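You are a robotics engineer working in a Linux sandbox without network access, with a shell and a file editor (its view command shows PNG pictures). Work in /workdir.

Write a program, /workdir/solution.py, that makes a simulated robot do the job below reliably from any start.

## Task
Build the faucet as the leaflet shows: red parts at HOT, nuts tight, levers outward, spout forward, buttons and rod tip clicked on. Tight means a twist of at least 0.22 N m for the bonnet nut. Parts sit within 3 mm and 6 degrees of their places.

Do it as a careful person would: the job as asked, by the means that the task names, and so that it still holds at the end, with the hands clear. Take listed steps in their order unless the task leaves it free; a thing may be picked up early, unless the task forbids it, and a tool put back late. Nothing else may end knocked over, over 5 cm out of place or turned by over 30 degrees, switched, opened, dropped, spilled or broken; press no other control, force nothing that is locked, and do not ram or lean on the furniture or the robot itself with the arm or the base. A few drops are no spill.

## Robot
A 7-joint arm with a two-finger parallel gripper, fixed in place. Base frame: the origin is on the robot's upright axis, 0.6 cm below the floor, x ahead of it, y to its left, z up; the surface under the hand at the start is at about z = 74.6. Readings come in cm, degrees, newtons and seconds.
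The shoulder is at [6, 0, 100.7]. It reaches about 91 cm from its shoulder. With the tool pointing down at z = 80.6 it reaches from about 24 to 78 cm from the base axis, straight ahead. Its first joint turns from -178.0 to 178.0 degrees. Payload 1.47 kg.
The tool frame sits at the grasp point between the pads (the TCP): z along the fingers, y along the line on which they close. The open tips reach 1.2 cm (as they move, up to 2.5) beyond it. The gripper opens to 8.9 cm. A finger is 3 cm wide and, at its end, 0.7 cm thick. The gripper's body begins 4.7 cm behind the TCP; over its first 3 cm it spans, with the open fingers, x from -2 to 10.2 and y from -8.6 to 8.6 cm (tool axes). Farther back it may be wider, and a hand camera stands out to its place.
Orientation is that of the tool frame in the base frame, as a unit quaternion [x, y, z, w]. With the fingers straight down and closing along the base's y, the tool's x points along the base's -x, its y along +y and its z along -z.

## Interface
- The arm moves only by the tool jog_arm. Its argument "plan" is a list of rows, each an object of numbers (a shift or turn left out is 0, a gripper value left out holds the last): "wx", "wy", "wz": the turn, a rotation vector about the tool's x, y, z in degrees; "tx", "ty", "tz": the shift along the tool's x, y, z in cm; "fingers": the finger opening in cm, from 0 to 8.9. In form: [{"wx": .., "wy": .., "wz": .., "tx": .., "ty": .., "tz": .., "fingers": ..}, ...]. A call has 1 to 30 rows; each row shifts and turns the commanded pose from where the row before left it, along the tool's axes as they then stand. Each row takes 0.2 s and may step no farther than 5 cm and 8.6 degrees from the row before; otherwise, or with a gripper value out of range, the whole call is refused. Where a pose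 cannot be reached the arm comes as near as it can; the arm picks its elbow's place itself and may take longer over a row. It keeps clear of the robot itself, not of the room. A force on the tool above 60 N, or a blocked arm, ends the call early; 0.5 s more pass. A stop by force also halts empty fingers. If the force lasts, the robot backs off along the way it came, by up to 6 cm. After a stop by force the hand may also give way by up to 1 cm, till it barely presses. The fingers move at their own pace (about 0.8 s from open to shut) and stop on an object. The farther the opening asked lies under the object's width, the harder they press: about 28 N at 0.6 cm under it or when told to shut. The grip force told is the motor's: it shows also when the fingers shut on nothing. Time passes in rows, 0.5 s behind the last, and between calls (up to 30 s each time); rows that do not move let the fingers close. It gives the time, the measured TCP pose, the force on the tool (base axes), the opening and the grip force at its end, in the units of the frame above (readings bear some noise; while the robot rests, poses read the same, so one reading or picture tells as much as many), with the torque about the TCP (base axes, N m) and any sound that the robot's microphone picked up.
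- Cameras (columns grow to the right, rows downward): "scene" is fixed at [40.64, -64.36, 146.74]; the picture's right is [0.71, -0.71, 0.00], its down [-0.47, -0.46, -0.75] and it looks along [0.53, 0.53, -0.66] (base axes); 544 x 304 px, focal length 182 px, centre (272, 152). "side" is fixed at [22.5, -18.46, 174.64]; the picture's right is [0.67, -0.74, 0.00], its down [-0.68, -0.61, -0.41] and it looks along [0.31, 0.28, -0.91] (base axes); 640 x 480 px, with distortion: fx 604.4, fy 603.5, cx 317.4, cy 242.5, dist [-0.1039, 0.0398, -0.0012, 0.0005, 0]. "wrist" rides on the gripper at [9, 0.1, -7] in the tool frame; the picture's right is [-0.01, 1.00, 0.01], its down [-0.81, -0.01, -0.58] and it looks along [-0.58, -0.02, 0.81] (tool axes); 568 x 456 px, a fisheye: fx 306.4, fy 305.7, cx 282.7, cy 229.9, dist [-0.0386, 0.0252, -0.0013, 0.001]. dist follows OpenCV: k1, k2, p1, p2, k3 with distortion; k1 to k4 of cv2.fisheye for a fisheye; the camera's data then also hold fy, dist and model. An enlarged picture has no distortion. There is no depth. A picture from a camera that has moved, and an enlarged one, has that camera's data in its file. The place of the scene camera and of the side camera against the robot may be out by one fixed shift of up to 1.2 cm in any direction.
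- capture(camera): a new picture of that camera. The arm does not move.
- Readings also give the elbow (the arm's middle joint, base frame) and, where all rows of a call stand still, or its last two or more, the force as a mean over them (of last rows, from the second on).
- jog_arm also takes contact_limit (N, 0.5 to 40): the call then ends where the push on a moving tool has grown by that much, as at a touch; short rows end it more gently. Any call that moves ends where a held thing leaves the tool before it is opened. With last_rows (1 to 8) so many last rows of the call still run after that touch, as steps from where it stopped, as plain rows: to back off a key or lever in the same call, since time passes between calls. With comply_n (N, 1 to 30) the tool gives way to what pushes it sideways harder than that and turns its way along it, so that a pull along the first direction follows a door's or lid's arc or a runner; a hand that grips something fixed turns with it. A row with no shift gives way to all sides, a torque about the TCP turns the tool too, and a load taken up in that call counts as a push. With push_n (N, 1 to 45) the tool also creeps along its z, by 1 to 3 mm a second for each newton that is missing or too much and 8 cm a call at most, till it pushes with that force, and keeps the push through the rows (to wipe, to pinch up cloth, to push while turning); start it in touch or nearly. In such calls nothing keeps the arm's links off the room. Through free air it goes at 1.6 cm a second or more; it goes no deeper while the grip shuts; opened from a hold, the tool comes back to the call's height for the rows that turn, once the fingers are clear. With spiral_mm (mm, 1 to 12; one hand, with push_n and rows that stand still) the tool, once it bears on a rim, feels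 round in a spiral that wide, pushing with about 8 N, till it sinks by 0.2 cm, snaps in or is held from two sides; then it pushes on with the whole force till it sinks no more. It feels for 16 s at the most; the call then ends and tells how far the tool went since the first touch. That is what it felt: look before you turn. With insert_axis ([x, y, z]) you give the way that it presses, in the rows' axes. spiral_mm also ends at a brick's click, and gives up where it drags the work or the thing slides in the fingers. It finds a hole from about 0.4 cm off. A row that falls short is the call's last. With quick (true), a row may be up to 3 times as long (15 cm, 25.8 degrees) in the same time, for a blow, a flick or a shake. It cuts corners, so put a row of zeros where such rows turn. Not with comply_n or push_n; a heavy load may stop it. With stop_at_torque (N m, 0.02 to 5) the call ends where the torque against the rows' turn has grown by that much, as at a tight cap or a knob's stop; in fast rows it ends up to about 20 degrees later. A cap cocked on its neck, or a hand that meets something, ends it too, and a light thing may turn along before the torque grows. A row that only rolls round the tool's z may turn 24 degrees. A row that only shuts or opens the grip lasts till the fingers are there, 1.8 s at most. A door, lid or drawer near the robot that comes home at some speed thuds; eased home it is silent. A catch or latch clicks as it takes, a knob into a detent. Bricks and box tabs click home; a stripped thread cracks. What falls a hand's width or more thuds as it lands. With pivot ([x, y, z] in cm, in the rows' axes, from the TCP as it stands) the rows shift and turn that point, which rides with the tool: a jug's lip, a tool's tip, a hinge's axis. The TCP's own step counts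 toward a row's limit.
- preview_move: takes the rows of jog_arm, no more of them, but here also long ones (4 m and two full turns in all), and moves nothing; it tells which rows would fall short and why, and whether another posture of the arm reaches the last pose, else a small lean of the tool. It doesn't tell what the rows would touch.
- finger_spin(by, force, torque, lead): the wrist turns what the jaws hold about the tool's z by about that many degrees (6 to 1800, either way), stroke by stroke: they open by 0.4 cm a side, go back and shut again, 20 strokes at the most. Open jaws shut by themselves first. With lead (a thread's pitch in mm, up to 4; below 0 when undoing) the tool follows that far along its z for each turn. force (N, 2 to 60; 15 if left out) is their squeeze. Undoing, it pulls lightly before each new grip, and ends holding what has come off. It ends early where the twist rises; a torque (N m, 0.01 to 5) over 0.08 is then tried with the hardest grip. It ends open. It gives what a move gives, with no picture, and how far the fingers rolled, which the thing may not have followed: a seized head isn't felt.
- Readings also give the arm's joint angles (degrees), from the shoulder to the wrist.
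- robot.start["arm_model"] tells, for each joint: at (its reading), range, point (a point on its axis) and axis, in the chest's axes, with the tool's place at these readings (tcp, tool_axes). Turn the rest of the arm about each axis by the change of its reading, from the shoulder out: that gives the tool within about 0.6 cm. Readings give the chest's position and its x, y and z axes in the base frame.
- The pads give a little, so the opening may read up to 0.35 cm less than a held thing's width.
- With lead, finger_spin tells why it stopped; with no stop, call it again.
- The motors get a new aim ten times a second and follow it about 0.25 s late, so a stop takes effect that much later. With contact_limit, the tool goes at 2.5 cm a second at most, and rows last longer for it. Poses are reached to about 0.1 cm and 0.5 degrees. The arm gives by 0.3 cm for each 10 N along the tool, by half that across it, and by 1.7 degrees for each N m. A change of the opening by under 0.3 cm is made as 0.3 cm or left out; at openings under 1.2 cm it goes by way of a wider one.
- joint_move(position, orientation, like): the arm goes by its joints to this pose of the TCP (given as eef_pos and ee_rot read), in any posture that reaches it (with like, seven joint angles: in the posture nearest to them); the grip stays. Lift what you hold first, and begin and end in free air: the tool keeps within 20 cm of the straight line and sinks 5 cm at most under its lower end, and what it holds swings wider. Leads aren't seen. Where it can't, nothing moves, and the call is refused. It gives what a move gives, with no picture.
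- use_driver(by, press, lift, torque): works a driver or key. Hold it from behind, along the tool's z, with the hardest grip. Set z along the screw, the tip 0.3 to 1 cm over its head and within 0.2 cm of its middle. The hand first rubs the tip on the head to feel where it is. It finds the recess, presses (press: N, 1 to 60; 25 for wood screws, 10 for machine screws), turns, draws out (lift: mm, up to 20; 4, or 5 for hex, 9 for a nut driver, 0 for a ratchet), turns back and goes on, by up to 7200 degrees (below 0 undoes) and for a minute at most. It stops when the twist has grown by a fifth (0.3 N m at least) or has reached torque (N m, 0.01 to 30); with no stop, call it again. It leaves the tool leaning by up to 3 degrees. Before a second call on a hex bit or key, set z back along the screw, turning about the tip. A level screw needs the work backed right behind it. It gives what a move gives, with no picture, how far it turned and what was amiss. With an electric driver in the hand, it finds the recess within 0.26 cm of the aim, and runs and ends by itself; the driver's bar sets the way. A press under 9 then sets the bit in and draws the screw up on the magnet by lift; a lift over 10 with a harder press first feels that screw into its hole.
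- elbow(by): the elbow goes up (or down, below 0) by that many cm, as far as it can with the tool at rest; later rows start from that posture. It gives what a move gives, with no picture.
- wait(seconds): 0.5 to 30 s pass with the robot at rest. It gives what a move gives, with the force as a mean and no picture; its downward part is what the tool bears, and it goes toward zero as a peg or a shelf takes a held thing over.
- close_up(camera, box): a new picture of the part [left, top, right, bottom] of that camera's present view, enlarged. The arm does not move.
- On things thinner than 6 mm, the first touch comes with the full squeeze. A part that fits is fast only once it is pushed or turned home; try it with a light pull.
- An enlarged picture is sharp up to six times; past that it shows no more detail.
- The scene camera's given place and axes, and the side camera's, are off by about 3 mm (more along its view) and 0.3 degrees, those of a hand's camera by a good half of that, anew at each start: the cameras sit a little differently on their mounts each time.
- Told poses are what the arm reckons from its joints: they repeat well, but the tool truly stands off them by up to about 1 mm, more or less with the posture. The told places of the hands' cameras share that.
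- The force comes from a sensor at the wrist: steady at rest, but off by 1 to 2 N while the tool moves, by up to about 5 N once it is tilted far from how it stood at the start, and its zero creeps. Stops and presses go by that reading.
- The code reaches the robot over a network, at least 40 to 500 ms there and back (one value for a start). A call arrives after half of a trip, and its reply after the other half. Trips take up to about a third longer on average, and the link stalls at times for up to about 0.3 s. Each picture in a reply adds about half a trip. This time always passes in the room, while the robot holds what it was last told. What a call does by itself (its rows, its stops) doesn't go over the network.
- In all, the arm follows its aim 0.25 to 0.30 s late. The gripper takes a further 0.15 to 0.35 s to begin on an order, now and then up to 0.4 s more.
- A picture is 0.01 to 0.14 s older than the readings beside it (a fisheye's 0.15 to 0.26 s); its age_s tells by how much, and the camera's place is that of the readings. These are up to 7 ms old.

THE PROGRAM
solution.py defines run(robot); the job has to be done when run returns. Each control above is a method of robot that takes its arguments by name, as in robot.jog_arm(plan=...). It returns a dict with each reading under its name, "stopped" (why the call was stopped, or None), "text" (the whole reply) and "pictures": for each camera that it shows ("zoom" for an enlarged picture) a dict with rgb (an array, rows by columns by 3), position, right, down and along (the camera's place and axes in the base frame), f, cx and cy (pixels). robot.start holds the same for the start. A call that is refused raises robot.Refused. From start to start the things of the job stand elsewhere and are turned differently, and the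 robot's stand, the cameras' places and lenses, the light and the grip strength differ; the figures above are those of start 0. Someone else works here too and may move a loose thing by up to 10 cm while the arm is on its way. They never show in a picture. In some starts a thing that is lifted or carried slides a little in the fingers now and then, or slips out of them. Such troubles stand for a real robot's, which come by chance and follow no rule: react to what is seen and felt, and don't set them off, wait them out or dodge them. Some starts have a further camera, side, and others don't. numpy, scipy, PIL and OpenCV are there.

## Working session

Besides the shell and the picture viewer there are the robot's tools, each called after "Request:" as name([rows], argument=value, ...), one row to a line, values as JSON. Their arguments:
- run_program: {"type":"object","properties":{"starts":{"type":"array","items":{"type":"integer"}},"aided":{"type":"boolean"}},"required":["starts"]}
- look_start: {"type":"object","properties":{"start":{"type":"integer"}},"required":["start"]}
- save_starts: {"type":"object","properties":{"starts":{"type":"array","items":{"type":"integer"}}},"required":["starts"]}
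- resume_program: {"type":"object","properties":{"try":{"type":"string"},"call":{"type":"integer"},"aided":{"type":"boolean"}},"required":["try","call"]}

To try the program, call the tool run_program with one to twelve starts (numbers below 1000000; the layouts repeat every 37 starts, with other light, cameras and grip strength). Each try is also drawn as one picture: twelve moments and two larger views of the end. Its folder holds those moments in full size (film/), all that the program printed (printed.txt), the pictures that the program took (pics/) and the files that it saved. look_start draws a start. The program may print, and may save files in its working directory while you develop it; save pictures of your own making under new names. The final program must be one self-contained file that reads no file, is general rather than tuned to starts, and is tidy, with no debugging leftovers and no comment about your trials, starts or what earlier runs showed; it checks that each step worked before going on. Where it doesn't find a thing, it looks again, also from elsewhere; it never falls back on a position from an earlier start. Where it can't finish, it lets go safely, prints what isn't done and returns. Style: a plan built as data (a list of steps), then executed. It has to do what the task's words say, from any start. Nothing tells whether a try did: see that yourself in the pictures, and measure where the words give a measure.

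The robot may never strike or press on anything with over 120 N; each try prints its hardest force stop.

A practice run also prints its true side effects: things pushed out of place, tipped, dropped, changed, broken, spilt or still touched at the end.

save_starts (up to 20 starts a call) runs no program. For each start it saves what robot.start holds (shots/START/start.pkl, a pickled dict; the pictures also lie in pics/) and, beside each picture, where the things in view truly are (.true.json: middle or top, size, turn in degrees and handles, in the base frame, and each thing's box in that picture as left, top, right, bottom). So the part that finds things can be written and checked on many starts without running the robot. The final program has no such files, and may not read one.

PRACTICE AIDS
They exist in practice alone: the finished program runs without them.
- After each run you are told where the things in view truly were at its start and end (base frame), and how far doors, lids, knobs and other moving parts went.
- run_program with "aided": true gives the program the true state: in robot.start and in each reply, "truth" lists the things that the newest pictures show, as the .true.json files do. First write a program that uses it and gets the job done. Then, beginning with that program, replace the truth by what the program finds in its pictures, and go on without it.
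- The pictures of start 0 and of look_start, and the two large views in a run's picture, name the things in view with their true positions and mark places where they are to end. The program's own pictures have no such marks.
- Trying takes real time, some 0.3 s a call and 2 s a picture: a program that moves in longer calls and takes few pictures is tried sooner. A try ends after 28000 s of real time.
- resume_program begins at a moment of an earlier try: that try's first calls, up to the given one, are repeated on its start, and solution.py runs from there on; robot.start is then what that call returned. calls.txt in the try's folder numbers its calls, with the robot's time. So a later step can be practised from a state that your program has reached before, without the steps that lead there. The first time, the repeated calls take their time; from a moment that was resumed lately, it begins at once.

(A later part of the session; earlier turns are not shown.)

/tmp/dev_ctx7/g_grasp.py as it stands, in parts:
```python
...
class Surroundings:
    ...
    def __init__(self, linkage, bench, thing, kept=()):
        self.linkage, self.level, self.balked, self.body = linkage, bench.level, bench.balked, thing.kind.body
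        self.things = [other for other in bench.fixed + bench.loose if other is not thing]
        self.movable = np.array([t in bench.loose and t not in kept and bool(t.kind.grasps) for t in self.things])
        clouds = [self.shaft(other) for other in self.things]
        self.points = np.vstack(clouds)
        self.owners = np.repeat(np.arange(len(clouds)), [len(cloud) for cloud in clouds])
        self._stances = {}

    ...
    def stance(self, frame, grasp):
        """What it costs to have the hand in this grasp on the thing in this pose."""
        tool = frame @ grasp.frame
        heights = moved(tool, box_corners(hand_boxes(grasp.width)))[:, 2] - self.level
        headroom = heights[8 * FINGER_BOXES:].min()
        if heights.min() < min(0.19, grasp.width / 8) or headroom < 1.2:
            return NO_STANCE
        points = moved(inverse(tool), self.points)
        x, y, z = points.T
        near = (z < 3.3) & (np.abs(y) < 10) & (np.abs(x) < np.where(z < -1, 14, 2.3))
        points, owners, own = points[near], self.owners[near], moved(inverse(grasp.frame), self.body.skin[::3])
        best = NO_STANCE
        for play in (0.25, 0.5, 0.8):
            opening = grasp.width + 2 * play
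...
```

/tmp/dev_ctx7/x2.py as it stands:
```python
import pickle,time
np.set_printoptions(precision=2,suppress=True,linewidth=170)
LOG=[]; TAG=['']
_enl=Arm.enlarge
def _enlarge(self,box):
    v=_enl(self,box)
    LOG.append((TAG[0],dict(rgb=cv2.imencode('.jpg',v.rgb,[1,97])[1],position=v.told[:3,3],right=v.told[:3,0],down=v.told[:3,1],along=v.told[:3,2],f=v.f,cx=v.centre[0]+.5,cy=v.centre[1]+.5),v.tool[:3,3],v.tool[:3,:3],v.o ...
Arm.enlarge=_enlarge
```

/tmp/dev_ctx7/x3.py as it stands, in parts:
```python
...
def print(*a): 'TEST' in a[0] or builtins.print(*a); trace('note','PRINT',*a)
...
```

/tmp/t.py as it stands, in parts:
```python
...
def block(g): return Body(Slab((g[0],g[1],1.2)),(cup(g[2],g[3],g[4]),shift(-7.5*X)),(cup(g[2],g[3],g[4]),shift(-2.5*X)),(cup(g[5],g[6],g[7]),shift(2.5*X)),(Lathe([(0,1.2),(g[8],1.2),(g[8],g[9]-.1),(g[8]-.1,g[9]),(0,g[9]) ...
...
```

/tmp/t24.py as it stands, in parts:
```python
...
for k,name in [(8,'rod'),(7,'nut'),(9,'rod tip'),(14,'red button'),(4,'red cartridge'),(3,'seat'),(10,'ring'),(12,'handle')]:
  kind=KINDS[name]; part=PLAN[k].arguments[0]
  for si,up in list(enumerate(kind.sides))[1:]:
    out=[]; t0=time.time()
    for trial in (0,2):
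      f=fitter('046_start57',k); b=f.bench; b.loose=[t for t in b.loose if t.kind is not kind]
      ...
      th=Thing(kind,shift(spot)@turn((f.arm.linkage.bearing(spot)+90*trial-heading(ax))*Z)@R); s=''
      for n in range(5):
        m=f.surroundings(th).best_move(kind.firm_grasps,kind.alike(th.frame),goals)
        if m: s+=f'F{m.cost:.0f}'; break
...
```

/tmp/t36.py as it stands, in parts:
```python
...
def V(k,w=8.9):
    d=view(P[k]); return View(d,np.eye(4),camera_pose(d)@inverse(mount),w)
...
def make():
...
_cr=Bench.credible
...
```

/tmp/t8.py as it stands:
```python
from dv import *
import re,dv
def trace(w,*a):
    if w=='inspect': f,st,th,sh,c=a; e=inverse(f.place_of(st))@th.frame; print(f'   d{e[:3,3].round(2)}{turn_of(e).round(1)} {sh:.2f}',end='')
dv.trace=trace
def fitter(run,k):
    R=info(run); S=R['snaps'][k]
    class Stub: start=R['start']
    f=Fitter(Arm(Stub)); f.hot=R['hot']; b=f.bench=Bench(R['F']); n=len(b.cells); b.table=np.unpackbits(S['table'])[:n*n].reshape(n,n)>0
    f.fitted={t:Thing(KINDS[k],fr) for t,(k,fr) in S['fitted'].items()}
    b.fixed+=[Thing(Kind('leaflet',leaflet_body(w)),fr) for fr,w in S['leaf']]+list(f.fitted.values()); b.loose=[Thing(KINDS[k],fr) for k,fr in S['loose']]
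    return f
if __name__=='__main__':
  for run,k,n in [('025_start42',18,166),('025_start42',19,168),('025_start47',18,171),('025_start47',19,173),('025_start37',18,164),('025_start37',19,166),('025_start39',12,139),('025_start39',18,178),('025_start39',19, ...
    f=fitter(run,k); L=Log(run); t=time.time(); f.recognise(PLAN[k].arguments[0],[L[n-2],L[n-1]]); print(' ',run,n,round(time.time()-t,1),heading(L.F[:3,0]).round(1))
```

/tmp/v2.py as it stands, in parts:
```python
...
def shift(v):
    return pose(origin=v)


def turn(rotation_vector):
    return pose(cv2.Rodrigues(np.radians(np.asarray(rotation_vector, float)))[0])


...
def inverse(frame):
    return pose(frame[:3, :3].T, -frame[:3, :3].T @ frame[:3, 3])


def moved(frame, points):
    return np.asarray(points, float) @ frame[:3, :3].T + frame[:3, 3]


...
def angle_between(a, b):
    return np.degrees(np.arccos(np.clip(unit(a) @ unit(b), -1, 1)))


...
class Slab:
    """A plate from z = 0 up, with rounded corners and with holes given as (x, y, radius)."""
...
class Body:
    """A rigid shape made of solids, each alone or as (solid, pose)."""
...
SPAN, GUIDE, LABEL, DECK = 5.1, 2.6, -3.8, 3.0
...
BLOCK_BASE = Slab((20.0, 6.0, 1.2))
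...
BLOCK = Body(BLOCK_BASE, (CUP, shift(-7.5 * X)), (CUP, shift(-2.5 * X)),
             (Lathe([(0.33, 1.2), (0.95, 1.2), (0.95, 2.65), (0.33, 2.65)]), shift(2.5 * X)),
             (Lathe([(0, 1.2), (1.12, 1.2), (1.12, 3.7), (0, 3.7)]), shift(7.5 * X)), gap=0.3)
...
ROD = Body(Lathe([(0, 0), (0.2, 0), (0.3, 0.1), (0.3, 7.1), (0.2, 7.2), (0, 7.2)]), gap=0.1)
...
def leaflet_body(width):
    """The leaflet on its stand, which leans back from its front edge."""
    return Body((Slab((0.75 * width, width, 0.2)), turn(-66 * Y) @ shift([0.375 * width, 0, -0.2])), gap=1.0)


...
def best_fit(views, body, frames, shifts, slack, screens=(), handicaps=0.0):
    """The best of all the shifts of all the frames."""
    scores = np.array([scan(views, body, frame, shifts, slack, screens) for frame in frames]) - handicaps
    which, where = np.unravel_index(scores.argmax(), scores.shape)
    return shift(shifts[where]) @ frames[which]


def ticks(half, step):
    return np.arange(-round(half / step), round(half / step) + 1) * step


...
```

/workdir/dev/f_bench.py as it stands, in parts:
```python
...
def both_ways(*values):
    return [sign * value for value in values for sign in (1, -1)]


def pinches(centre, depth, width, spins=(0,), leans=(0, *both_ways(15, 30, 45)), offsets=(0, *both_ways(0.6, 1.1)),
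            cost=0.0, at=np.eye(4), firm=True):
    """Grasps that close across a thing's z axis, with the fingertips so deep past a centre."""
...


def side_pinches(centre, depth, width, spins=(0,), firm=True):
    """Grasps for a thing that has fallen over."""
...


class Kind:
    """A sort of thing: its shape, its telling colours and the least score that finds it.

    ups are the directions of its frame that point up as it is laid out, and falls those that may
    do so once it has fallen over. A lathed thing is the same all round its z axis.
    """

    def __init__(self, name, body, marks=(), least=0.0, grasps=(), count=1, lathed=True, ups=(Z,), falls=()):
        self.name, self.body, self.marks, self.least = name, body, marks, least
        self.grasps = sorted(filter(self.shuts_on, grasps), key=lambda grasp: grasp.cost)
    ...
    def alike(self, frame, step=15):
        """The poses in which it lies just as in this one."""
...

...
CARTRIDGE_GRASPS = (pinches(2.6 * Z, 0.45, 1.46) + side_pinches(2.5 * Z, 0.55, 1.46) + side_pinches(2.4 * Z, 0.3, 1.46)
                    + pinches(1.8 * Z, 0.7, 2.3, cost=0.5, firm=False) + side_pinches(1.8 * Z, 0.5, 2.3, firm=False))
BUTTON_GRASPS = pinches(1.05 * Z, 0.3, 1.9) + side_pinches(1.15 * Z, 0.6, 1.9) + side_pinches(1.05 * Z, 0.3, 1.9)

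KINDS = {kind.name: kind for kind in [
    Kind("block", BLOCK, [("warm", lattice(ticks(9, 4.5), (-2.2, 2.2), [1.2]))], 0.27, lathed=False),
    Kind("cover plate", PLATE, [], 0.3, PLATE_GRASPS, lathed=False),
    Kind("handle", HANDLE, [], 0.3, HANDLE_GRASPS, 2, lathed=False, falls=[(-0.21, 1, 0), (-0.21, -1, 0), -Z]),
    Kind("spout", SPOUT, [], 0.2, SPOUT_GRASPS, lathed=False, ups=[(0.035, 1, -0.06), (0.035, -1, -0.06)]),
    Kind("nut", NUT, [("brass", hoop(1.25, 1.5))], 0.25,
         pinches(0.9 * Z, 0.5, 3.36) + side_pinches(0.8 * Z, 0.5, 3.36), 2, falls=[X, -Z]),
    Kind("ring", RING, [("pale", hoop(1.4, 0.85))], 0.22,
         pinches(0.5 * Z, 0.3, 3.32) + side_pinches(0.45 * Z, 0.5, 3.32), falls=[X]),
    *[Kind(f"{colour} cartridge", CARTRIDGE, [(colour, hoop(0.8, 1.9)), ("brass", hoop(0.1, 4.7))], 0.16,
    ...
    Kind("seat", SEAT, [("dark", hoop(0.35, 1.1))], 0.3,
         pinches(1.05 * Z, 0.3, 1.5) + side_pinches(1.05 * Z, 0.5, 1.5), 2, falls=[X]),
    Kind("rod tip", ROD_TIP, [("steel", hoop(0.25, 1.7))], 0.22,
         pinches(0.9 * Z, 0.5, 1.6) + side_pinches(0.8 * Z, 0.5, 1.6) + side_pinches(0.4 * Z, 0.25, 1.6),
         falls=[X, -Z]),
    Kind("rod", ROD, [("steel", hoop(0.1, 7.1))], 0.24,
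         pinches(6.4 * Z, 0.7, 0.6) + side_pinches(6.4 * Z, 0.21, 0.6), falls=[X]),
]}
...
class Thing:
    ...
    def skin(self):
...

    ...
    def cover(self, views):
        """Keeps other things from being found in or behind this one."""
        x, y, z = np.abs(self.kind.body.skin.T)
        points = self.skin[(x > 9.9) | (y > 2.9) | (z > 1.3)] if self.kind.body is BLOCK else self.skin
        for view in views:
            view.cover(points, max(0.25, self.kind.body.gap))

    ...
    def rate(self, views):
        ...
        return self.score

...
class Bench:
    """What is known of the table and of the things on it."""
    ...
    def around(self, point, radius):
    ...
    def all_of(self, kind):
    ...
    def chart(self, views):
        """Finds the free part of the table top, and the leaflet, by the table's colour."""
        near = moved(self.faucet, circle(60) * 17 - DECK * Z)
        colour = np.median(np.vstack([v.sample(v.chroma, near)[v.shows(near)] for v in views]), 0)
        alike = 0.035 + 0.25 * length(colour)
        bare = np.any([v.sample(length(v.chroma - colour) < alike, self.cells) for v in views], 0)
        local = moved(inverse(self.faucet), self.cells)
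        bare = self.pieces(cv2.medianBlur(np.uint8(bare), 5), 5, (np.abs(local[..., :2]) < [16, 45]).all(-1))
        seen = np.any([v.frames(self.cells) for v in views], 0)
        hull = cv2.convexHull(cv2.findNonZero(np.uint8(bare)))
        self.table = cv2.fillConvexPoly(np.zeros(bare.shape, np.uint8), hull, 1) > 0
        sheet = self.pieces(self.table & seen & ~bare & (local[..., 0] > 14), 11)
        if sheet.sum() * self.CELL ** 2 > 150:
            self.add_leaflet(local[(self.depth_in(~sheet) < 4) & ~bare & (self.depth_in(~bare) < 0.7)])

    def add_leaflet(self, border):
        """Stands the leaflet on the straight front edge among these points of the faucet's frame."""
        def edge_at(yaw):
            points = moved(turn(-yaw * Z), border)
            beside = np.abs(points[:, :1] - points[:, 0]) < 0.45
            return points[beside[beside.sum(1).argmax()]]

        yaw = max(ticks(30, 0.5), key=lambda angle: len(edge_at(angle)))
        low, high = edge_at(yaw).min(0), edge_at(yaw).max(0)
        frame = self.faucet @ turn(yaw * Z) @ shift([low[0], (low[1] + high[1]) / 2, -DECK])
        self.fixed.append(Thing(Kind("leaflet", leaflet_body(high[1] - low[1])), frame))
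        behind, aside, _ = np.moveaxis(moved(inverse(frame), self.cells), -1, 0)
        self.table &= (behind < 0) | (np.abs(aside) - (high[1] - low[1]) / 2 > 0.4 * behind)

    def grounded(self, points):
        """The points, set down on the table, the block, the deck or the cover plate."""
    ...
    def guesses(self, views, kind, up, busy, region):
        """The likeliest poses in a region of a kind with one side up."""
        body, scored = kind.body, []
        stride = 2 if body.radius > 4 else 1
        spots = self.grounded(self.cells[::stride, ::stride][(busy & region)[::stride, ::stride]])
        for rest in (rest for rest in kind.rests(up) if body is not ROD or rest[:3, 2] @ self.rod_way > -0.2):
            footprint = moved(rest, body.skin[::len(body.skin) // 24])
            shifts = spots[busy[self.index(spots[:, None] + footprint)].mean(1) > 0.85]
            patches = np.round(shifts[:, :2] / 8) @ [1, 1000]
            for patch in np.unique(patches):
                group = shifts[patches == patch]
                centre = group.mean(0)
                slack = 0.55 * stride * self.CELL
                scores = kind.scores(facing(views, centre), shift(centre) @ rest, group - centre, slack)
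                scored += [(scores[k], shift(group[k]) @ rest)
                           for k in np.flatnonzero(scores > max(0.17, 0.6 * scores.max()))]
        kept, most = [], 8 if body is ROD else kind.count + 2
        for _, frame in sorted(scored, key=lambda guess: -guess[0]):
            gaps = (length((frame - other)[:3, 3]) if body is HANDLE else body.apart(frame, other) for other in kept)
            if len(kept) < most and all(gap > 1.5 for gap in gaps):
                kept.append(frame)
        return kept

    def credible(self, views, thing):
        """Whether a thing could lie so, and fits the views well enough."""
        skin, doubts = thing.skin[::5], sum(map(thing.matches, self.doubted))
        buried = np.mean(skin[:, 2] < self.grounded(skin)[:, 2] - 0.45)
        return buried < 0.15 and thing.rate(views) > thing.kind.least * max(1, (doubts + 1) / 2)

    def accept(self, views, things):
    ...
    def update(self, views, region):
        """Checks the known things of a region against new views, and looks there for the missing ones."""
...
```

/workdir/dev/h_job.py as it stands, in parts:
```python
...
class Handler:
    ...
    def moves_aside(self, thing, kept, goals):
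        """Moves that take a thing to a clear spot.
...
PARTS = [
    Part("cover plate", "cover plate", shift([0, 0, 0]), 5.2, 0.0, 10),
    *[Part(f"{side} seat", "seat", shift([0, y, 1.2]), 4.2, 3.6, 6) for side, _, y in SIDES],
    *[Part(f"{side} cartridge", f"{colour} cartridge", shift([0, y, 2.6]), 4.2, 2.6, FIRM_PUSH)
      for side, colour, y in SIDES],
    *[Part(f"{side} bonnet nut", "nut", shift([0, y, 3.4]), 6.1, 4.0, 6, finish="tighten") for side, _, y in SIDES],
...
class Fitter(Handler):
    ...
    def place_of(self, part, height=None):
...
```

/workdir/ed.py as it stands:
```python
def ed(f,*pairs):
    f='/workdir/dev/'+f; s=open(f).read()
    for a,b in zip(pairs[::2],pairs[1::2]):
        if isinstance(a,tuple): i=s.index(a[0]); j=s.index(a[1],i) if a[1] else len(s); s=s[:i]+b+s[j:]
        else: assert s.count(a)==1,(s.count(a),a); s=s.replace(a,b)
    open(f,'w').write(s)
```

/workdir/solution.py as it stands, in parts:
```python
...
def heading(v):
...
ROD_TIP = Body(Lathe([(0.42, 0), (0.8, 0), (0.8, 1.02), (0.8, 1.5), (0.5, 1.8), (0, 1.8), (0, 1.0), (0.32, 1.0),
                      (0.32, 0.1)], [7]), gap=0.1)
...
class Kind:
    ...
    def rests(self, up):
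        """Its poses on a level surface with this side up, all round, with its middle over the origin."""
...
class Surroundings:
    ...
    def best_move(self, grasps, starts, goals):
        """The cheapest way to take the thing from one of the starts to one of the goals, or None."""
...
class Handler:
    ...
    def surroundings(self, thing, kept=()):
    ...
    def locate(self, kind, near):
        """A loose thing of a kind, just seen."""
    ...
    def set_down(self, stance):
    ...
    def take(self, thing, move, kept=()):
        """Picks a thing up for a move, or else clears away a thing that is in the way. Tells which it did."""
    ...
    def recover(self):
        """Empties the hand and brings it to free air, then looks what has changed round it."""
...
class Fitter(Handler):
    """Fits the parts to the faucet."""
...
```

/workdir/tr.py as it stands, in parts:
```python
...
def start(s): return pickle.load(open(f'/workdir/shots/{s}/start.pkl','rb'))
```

View /tmp/m.png

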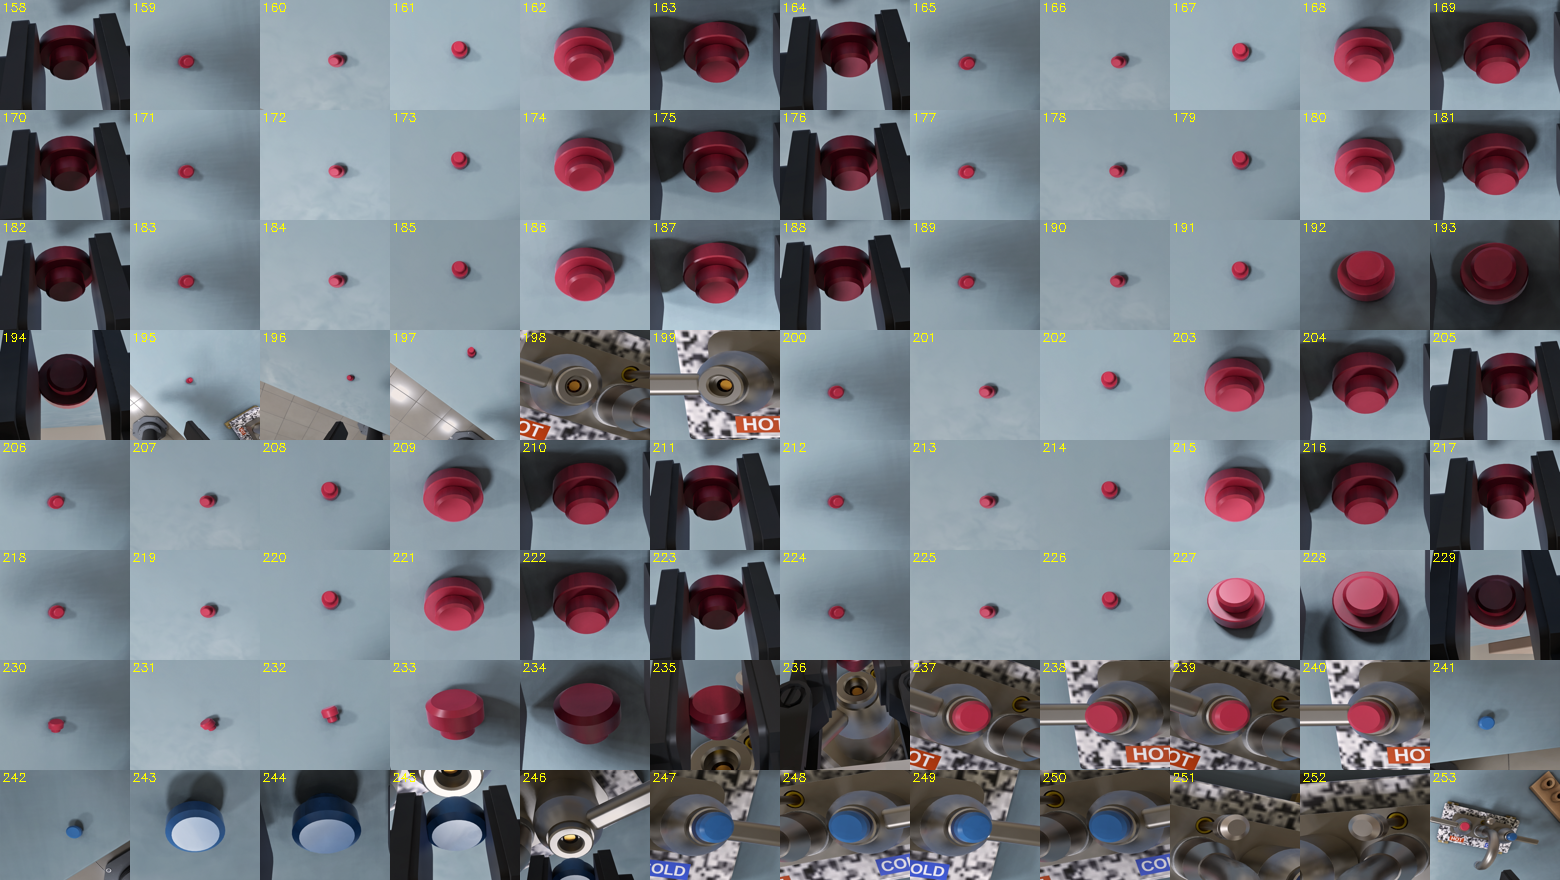

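```bash
cd /workdir && sed -e 's/for trial in (0,2):/for trial,err in ((0,-.04),(1,-.09),(2,-.09)):/' -e 's/        m=f.surroundings(th).best_move(kind.firm/        th.frame=shift(err*Z)@th.frame; m=f.surroundings(th).best_move(kind.firm/' -e 's/for n in range(5)/for n in range(3)/' -e "s/^  kind=KINDS\[name\]; part/  if name not in sys.argv[1:]: continue\n  kind=KINDS[name]; part/" /tmp/t24.py > /tmp/t37.py; nproc; time (for k in rod nut "rod tip" "red button" "red cartridge" seat ring handle; do ./py /tmp/t37.py "$k" & done; wait)
```

```text
2
seat 1 ['F26', 'F26', 's1(9,0.0)F26'] 16s
rod 1 ['F9', 'X', 'X'] 18s
red cartridge 1 ['F10', 'F11', 'F13'] 7s
red cartridge 2 ['s1(5,0.0)F8', 's1(5,0.0)F8', 's1(5,0.0)F8'] 24s
nut 1 ['F7', 'F4', 'F9'] 6s
nut 2 ['s1(17,0.7)F4', 's1(17,0.7)F4', 's1(17,0.7)F4'] 41s
ring 1 ['s1(8,0.0)s0(13,1.4)F4', 's0(9,1.4)F4', 's0(13,1.4)F4'] 68s
rod tip 1 ['F7', 'F7', 's1(5,0.0)F7'] 11s
rod tip 2 ['s1(15,0.7)F7', 's1(15,0.7)F7', 's1(15,0.7)F7'] 63s
handle 1 ['s0(14,0.0)F2', 's0(14,0.0)F2', 's1(6,0.0)s0(14,0.0)F2'] 51s
handle 2 ['s0(14,0.0)F2', 's0(14,0.0)F2', 's2(6,0.0)s0(14,0.0)F2'] 28s
handle 3 ['s1(11,0.0)s0(14,0.0)F2', 's1(17,0.7)s0(14,0.0)F2', 's1(11,0.0)s0(14,0.0)F2'] 40s
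red button 1 ['s1(6,0.0)F16', 'F16', 'F16'] 33s
red button 2 ['s2(10,0.0)s2(10,0.0)s2(10,0.0)', 's2(10,0.0)s2(10,0.0)s2(10,0.0)', 's2(10,0.0)s2(10,0.0)s2(10,0.0)'] 105s
red button 3 ['F12', 'F6', 'F12'] 3s
real	2m23.185s
user	4m20.736s
sys	0m1.862s
```

```bash
cd /workdir && ./py - <<'P'
from ed import ed
ed('g_grasp.py', '''        self.linkage, self.level, self.balked, self.body = linkage, bench.level, bench.balked, thing.kind.body
''', '''        self.linkage, self.balked, self.body = linkage, bench.balked, thing.kind.body
        self.level = np.clip(thing.skin[:, 2].min(), bench.level - 0.1, bench.level)
''')
ed('f_bench.py', 'side_pinches(1.05 * Z, 0.3, 1.9)', 'side_pinches(0.98 * Z, 0.3, 1.9)',
'''        self.table &= (behind < 0) |''', '''        self.table &= (behind < 2) |''',
'''        x, y, z = np.abs(self.kind.body.skin.T)
        points = self.skin[(x > 9.9) | (y > 2.9) | (z > 1.3)] if self.kind.body is BLOCK else self.skin
''', '''        x, y, z = np.abs(self.kind.body.skin.T)
        # Small things may lie on the block, or against the leaflet's foot.
        points = self.skin[{"block": (x > 9.9) | (y > 2.9) | (z > 1.3), "leaflet": z > 2}.get(self.kind.name, ...)]
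''',
'''        spots = self.grounded(self.cells[::stride, ::stride][(busy & region)[::stride, ::stride]])
''', '''        spots = self.grounded(self.cells[::stride, ::stride][(busy & region)[::stride, ::stride]])
        if body is ROD and up[2] > 0.9:
            # The rod can't stand without the block.
            spots = spots[np.isclose(spots[:, 2], self.level + BLOCK_BASE.height)]
''')
P
cat > /tmp/t38.py <<'P'
from t36 import *
def cr(self,views,t):
    r=_cr(self,views,t)
    if t.score>.8*t.kind.least: S.add(f'{t.kind.name} s{t.side} {moved(inverse(F),t.middle).round(1).tolist()} {t.score/t.kind.least:.2f}{"*" if r else ""}')
    return False
import t36; _cr=t36._cr; make(); Bench.credible=cr
for ks,spot,r in [([87,88,89],[72,-22,75],24),([98,99,100],[58,-8,77],17),([101,102],[58,-8,77],10),(range(144,162),[6,0,75],96)]:
    f=make(); b=f.bench; S=set(); b.upset|={k for k in KINDS.values() if k.body.radius<4.2}; b.missing=lambda k:k in b.upset
    b.fixed+=b.loose; b.loose=[]; b.update([V(k) for k in ks],b.table&b.around(np.array(spot),r)); print(ks,*sorted(S),sep='\n   ')
P
time PYTHONPATH=/tmp ./py /tmp/t38.py
```

```text
Traceback (most recent call last):
  File "/tmp/t38.py", line 1, in <module>
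    from t36 import *
  File "/tmp/t36.py", line 2, in <module>
    from t27 import *
  File "/tmp/t27.py", line 2, in <module>
    from dv import *
  File "/workdir/dv.py", line 5, in <module>
    for _f in sorted(glob.glob('/workdir/dev/[a-h]_*.py')): exec(compile(open(_f).read(),_f,'exec'))
                                                            ~~~~^^^^^^^^^^^^^^^^^^^^^^^^^^^^^^^^^^^^
  File "/workdir/dev/a_geom.py", line 9, in <module>
    import cv2
ModuleNotFoundError: No module named 'cv2'

real	0m0.097s
user	0m0.142s
sys	0m0.013s
```

```bash
cd /workdir && rm -f /tmp/b36.pkl; time ./py /tmp/t38.py
```

```text
[87, 88, 89]
   nut s1 [5.9, -18.8, -0.1] 0.87
   rod s1 [27.3, -19.7, -2.7] 0.80
   rod s1 [27.3, -19.8, -2.7] 1.08*
   rod s1 [27.3, -20.5, -2.7] 1.02*
   rod s1 [27.3, -20.5, -2.7] 1.06*
   rod tip s0 [5.0, -3.5, 0.9] 0.81
   rod tip s1 [4.3, -10.3, 0.8] 0.83
   rod tip s1 [4.8, -2.5, 0.8] 0.91
   rod tip s1 [5.1, -3.0, 0.8] 0.88
   seat s0 [-11.4, -21.3, -2.3] 1.15*
   seat s1 [-11.5, -21.1, -2.3] 0.87
   seat s1 [-11.5, -21.1, -2.3] 0.88
[98, 99, 100]
   nut s1 [3.2, -18.4, -0.1] 0.83
   ring s1 [-4.6, -5.7, 1.7] 0.99
   rod s1 [-1.6, -6.7, 2.1] 0.81
   rod s1 [3.4, -11.2, -2.7] 0.87
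   rod tip s1 [-3.7, 6.3, 0.8] 0.87
[101, 102]
   rod tip s0 [-3.7, -5.4, 0.9] 0.97
   rod tip s0 [-3.8, -4.2, 0.9] 1.00*
   rod tip s0 [-7.1, -11.6, -2.1] 0.89
   rod tip s1 [-4.1, 3.3, 0.8] 0.90
   rod tip s1 [-4.2, -4.2, 0.8] 0.91
   rod tip s1 [-4.2, 4.7, 0.8] 1.27*
   rod tip s2 [-7.2, -11.5, -2.1] 0.85
range(144, 162)
   ring s1 [27.3, 11.3, -1.3] 0.91
   ring s1 [27.7, -6.6, -1.3] 0.97
   rod s1 [27.3, -20.5, -2.7] 1.45*
   seat s1 [1.8, -30.3, -2.3] 0.94
real	1m46.087s
user	1m46.308s
sys	0m0.420s
```

```bash
cd /workdir && python3 - <<'P'
import json,glob,collections
S=collections.defaultdict(set)
for p in glob.glob('/workdir/shots/*/pics/*scene.true.json'):
    d=json.load(open(p)); d=d if isinstance(d,list) else d.get('things',d)
    for t in d:
        if 'size' in t and any(k in t['name'] for k in('rod','seat','nut','button','ring','cartr')): S[t['name']].add(tuple(sorted(t['size'])))
for k,v in S.items(): print(k,sorted(v)[:4])
P
./py - <<'P'
from ed import ed
ed('f_bench.py', '''class Kind:
    """A sort''', '''def end_pinches(height):
    """Grasps along a thing's z axis, for one that has rolled against something."""
    at = shift(height / 2 * Z) @ turn(90 * X)
    return [grasp for depth, offsets in ((0.45, (0, *both_ways(0.9))), (0.2, (0, *both_ways(1.3))))
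            for grasp in pinches([0, 0, 0], depth, height, (0, 180), [0], offsets, 10 - 4 * depth, at, False)]


class Kind:
    """A sort''',
'''side_pinches(1.8 * Z, 0.5, 2.3, firm=False))
''', '''side_pinches(1.8 * Z, 0.5, 2.3, firm=False)
                    + end_pinches(4.8))
''',
'''BUTTON_GRASPS = pinches(1.05 * Z, 0.3, 1.9) + side_pinches(1.15 * Z, 0.6, 1.9) + side_pinches(0.98 * Z, 0.3, 1.9)
''', '''BUTTON_GRASPS = (pinches(1.05 * Z, 0.3, 1.9) + side_pinches(1.15 * Z, 0.6, 1.9) + side_pinches(0.98 * Z, 0.3, 1.9)
                 + end_pinches(1.6))
''',
'side_pinches(0.8 * Z, 0.5, 3.36), 2,', 'side_pinches(0.8 * Z, 0.5, 3.36) + end_pinches(1.6), 2,',
'side_pinches(0.45 * Z, 0.5, 3.32),', 'side_pinches(0.45 * Z, 0.5, 3.32) + end_pinches(0.9),',
'side_pinches(1.05 * Z, 0.5, 1.5), 2,', 'side_pinches(1.05 * Z, 0.5, 1.5) + end_pinches(1.4), 2,',
'''side_pinches(0.4 * Z, 0.25, 1.6),
         falls=[X, -Z]),''', '''side_pinches(0.4 * Z, 0.25, 1.6)
         + end_pinches(1.8), falls=[X, -Z]),''',
'side_pinches(6.4 * Z, 0.21, 0.6),', 'side_pinches(6.4 * Z, 0.21, 0.6) + end_pinches(7.2),',
'''            self.add_leaflet(local[''', '''            self.add_leaflet(views, local[''',
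'''def add_leaflet(self, border):''', '''def add_leaflet(self, views, border):''',
'''        self.fixed.append(Thing(Kind("leaflet", leaflet_body(high[1] - low[1])), frame))
''', '''        foot = Body(Slab((0.02, high[1] - low[1], 0.02)))
        frame = best_fit(views, foot, [frame @ turn(yaw * Z) for yaw in ticks(2, 0.25)],
                         np.outer(0.5 + ticks(0.7, 0.05), frame[:3, 0]), 0.15)
        self.fixed.append(Thing(Kind("leaflet", leaflet_body(high[1] - low[1])), frame))
''',
'''        return buried < 0.15 and thing.rate(views) > thing.kind.least * max(1, (doubts + 1) / 2)
''', '''        speckle = 1.3 if abs(skin[:, 2].min() - self.level - DECK) < 0.5 else 1
        return buried < 0.15 and thing.rate(views) > thing.kind.least * max(speckle, (doubts + 1) / 2)
''')
ed('g_grasp.py', 'heights.min() < min(0.19, grasp.width / 8) or', 'heights.min() < min(0.075 if self.body is ROD else 0.19, grasp.width / 8) or')
P
cat > /tmp/t39.py <<'P'
from t36 import *
f=make(); b=f.bench; b.update([V(k) for k in (149,150,148)],b.around(np.array([90,-25,75]),9)); th=b.all_of(rod)[0]
L=[t for t in b.fixed if t.kind.name=='leaflet'][0]
print(th.middle,th.score,[moved(inverse(L.frame)@th.frame,z*Z).round(2) for z in (0,3.6,7.2)],L.kind.body.solids[0][0].core,L.kind.body.skin[L.kind.body.skin[:,2]<.3][:,[0,2]].min(0))
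def plan(f,th):
    kind=th.kind; part=next(p for p in PARTS if p.kind==kind.name); goals=kind.alike(f.place_of(part,part.release)); t0=time.time()
    m=next(filter(None,f.moves_aside(th,(),())),None)
    if not m: return 'X'
    tool=m.start.frame@m.grasp.frame; return f'w{m.grasp.width} c{m.cost:.0f} l{angle_between(tool[:3,2],-Z):.0f}'
print(plan(f,th)); pickle.dump(th.frame,open('/tmp/rod36.pkl','wb'))
for name in ('rod','seat','rod tip','nut','red button'):
  kind=KINDS[name]; out=[]
  for where,dx in (('leaf',0),('leaf',-10),('leaf',-20),('front',-10),('back',-10),('side',-10)):
    f=make(); b=f.bench; b.loose=[]; T=shift(dx*X); b.cells=b.cells+dx*X; b.faucet=T@b.faucet
    for t in b.fixed: t.frame=T@t.frame
    L=[t for t in b.fixed if t.kind.name=='leaflet'][0]; r=np.hypot(*kind.body.skin[:,:2].T).max(); lie=shift(r*Z)@turn(90*X)@shift(-kind.body.middle)
    fr={'leaf':L.frame@shift([-.65*r-.1,0,0]),'front':b.faucet@shift([-5.2-r,0,-3]),'back':b.faucet@shift([6+r,0,-3]),'side':b.faucet@shift([0,10.6+r,-3])@turn(90*Z)}[where]@lie
    out.append(f'{where}{dx}:'+plan(f,Thing(kind,fr)))
  print(name,out)
P
rm -f /tmp/b36.pkl; time ./py /tmp/t39.py
```

```text
valve seat [(1.4, 1.5, 1.5)]
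hot cartridge [(2.3, 2.3, 4.8)]
cold cartridge [(2.3, 2.3, 4.8)]
spout ring [(0.9, 3.4, 3.4)]
lift rod [(0.6, 0.6, 7.2)]
bonnet nut [(1.6, 3.4, 3.4)]
hot index button [(1.6, 1.9, 1.9)]
cold index button [(1.6, 1.9, 1.9)]
lift rod tip [(1.6, 1.6, 1.8)]
[ 89.979 -25.718  74.95 ] 0.3468477766125908 [array([ -0.16, -25.22,   0.25]), array([ -0.34, -21.62,   0.25]), array([ -0.51, -18.02,   0.25])] [16.506 22.008] [ 0.183 -0.081]
X
rod ['leaf0:X', 'leaf-10:X', 'leaf-20:X', 'front-10:X', 'back-10:X', 'side-10:X']
seat ['leaf0:X', 'leaf-10:X', 'leaf-20:X', 'front-10:X', 'back-10:X', 'side-10:X']
rod tip ['leaf0:X', 'leaf-10:X', 'leaf-20:X', 'front-10:X', 'back-10:X', 'side-10:X']
nut ['leaf0:X', 'leaf-10:w3.36 c16 l30', 'leaf-20:w3.36 c16 l30', 'front-10:X', 'back-10:X', 'side-10:X']
red button ['leaf0:X', 'leaf-10:X', 'leaf-20:X', 'front-10:X', 'back-10:X', 'side-10:X']
real	0m52.437s
user	0m52.538s
sys	0m0.344s
```

```bash
cd /workdir && ./py - <<'P'
from ed import ed
ed('f_bench.py', 'at = shift(height / 2 * Z) @ turn(90 * X)', 'at = shift(height / 2 * Z) @ turn(90 * Z) @ turn(90 * X)')
P
time ./py /tmp/t39.py
```

```text
[ 89.979 -25.718  74.95 ] 0.3468477766125908 [array([ -0.16, -25.22,   0.25]), array([ -0.34, -21.62,   0.25]), array([ -0.51, -18.02,   0.25])] [16.506 22.008] [ 0.183 -0.081]
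X
rod ['leaf0:X', 'leaf-10:X', 'leaf-20:X', 'front-10:X', 'back-10:w7.2 c15 l0', 'side-10:w7.2 c16 l0']
seat ['leaf0:X', 'leaf-10:X', 'leaf-20:X', 'front-10:w1.4 c12 l0', 'back-10:w1.4 c12 l0', 'side-10:w1.4 c12 l0']
rod tip ['leaf0:X', 'leaf-10:X', 'leaf-20:X', 'front-10:w1.8 c12 l0', 'back-10:w1.8 c12 l0', 'side-10:w1.8 c12 l0']
nut ['leaf0:w1.6 c8 l30', 'leaf-10:w1.6 c8 l30', 'leaf-20:w1.6 c15 l22', 'front-10:w1.6 c10 l0', 'back-10:w1.6 c10 l0', 'side-10:w1.6 c9 l45']
red button ['leaf0:w1.6 c14 l38', 'leaf-10:w1.6 c13 l26', 'leaf-20:X', 'front-10:w1.6 c11 l0', 'back-10:w1.6 c10 l0', 'side-10:w1.6 c11 l0']
real	0m16.975s
user	0m17.109s
sys	0m0.074s
```

```bash
cd /workdir && ./py - <<'P'
from ed import ed
ed('f_bench.py', '''    return [grasp for depth, offsets in ((0.45, (0, *both_ways(0.9))), (0.2, (0, *both_ways(1.3))))
            for grasp in pinches([0, 0, 0], depth, height, (0, 180), [0], offsets, 10 - 4 * depth, at, False)]
''', '''    return [grasp for depth, offset in ((0.45, 0.9), (0.2, 1.3), (0.0, 1.3)) for grasp in
            pinches([0, 0, 0], depth, height, (0, 180), [0], (0, offset, -offset), 14 - 12 * depth, at, False)]
''')
P
./py /tmp/t39.py | tail -5; sed -n '81,120p' dev/x3.py | cut -c1-200; cat dev/x5.py; cat build.sh
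```

```text
rod ['leaf0:X', 'leaf-10:X', 'leaf-20:X', 'front-10:w7.2 c20 l6', 'back-10:w7.2 c18 l0', 'side-10:w7.2 c18 l0']
seat ['leaf0:X', 'leaf-10:X', 'leaf-20:X', 'front-10:w1.4 c13 l0', 'back-10:w1.4 c12 l0', 'side-10:w1.4 c13 l0']
rod tip ['leaf0:w1.8 c21 l42', 'leaf-10:w1.8 c18 l26', 'leaf-20:X', 'front-10:w1.8 c12 l0', 'back-10:w1.8 c12 l0', 'side-10:w1.8 c12 l0']
nut ['leaf0:w1.6 c9 l30', 'leaf-10:w1.6 c9 l30', 'leaf-20:w3.36 c16 l30', 'front-10:w1.6 c11 l0', 'back-10:w1.6 c11 l0', 'side-10:w1.6 c10 l45']
red button ['leaf0:w1.6 c15 l30', 'leaf-10:w1.6 c15 l30', 'leaf-20:X', 'front-10:w1.6 c12 l0', 'back-10:w1.6 c11 l0', 'side-10:w1.6 c11 l0']
        arm=Arm(Stub); arm.robot=robot; arm.state=now; arm.aim=arm.tool; arm.mounts=[S['mount']]*50; arm.mount_error=R['fix']
        f=Fitter(arm); f.hot=R['hot']; b=f.bench=Bench(R['F']); n=len(b.cells); b.table=np.unpackbits(S['table'])[:n*n].reshape(n,n)>0; b.upset={KINDS[k] for k in S['upset']}
        f.fitted={t:Thing(KINDS[k],fr) for t,(k,fr) in S['fitted'].items()}; f.finished=set(f.fitted); f.brought=set(f.fitted)
        b.fixed+=[Thing(Kind('leaflet',leaflet_body(w)),fr) for fr,w in S['leaf']]+list(f.fitted.values()); b.loose=[Thing(KINDS[k],fr) for k,fr in S['loose']]
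    else:
        ST['start']={**robot.start,'pictures':{'wrist':{**robot.start['pictures']['wrist'],'rgb':np.zeros((456,568,1),'uint8')}}}; ST['snaps']={}
        arm=Arm(robot); f=Fitter(arm); TAG[0]='survey'; f.look_over(); F=f.bench.faucet; ST.update(F=F,hot=f.hot,fix=arm.mount_error)
        trace('note','faucet',F[:3,3],heading(F[:3,0]),f.hot,' '.join(f'{t.kind.name[:7]} {t.score:.2f}' for t in f.bench.loose))
    for k,st in list(enumerate(PLAN))[first:LAST]:
        part=st.arguments[0]; TAG[0]=st.title; arm.rest(); trace('note','=====',k,part.title if k<16 else 'final',arm.state['time_s'],round(time.time()-t0),round(time.process_time())); ST['snaps'][k]=
        if LAY: lay(f,part)
        if FLIP and k==8: flip(f,part)
        if NEG and k<16: f.inspect(part)
        f.fit(part)
    if PULL: pull(f)
    arm.rest(); ST['snaps'][k+1]=snapshot(f); f.stand_clear(); print('done')
  except (Setback,Impasse) as e: print('FAILED',e); f.stand_clear()
  finally: pickle.dump(LOG,open('log.pkl','wb')); pickle.dump(ST,open('info.pkl','wb'))
NEG=False
#!/bin/bash
cd /workdir; cat dev/[a-h]_*.py "$@" > solution.py
```

```bash
cd /workdir && cat > dev/x6.py <<'P'
LAY=1; DROP=.25; _lay=lay
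def lay(f,part):
    kind=KINDS[part.kind]; b=f.bench; rng=np.random.default_rng(int(f.arm.state['time_s']*10))
    if not kind.lathed or part.title in f.fitted or rng.random()>(.5 if kind.body in(ROD,ROD_TIP) else .2): return
    DROPPED.add(TAG[0])
    try:
        _lay(f,part); th=f.locate(kind,b.loose[-1].middle)
        if not th.fallen: return
        rest=kind.rests(kind.sides[th.side])[0]; rest=turn((90-heading(rest[:3,2]))*Z)@rest; sk=moved(rest,kind.body.skin); rest=shift([-sk[:,0].max()-.15,-sk[:,1].mean(),0])@rest
        goals=[b.faucet@w@rest for w in [[shift([-5.1,0,-3])],[shift([5.9,0,-3])@turn(180*Z)],[shift([0,10.5,-3])@turn(-90*Z),shift([0,-10.5,-3])@turn(90*Z)]][rng.integers(3)]]
        m=f.surroundings(th).best_move(kind.grasps,kind.alike(th.frame),goals)
        if m and f.take(th,m):
            f.set_down(m.goal); t=b.loose.pop(); b.last_seen[kind]=t.middle; print('TEST WALL',part.title); builtins.print('wall',part.title)
    except Setback as e: print('in lay:',e); f.recover()
    except Impasse as e: print('in lay:',e)
_fit=Fitter.fit
def _f(self,part):
    try: _fit(self,part)
    except Impasse as e:
        print('FAILED',e)
        if part.kind not in('seat','red button','blue button'): raise
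Fitter.fit=_f; Fitter.ROUNDS=12
P
./build.sh dev/x2.py dev/x3.py dev/x5.py dev/x6.py; python3 -c "import ast;ast.parse(open('/workdir/solution.py').read())"
```

```text
(no output)
```

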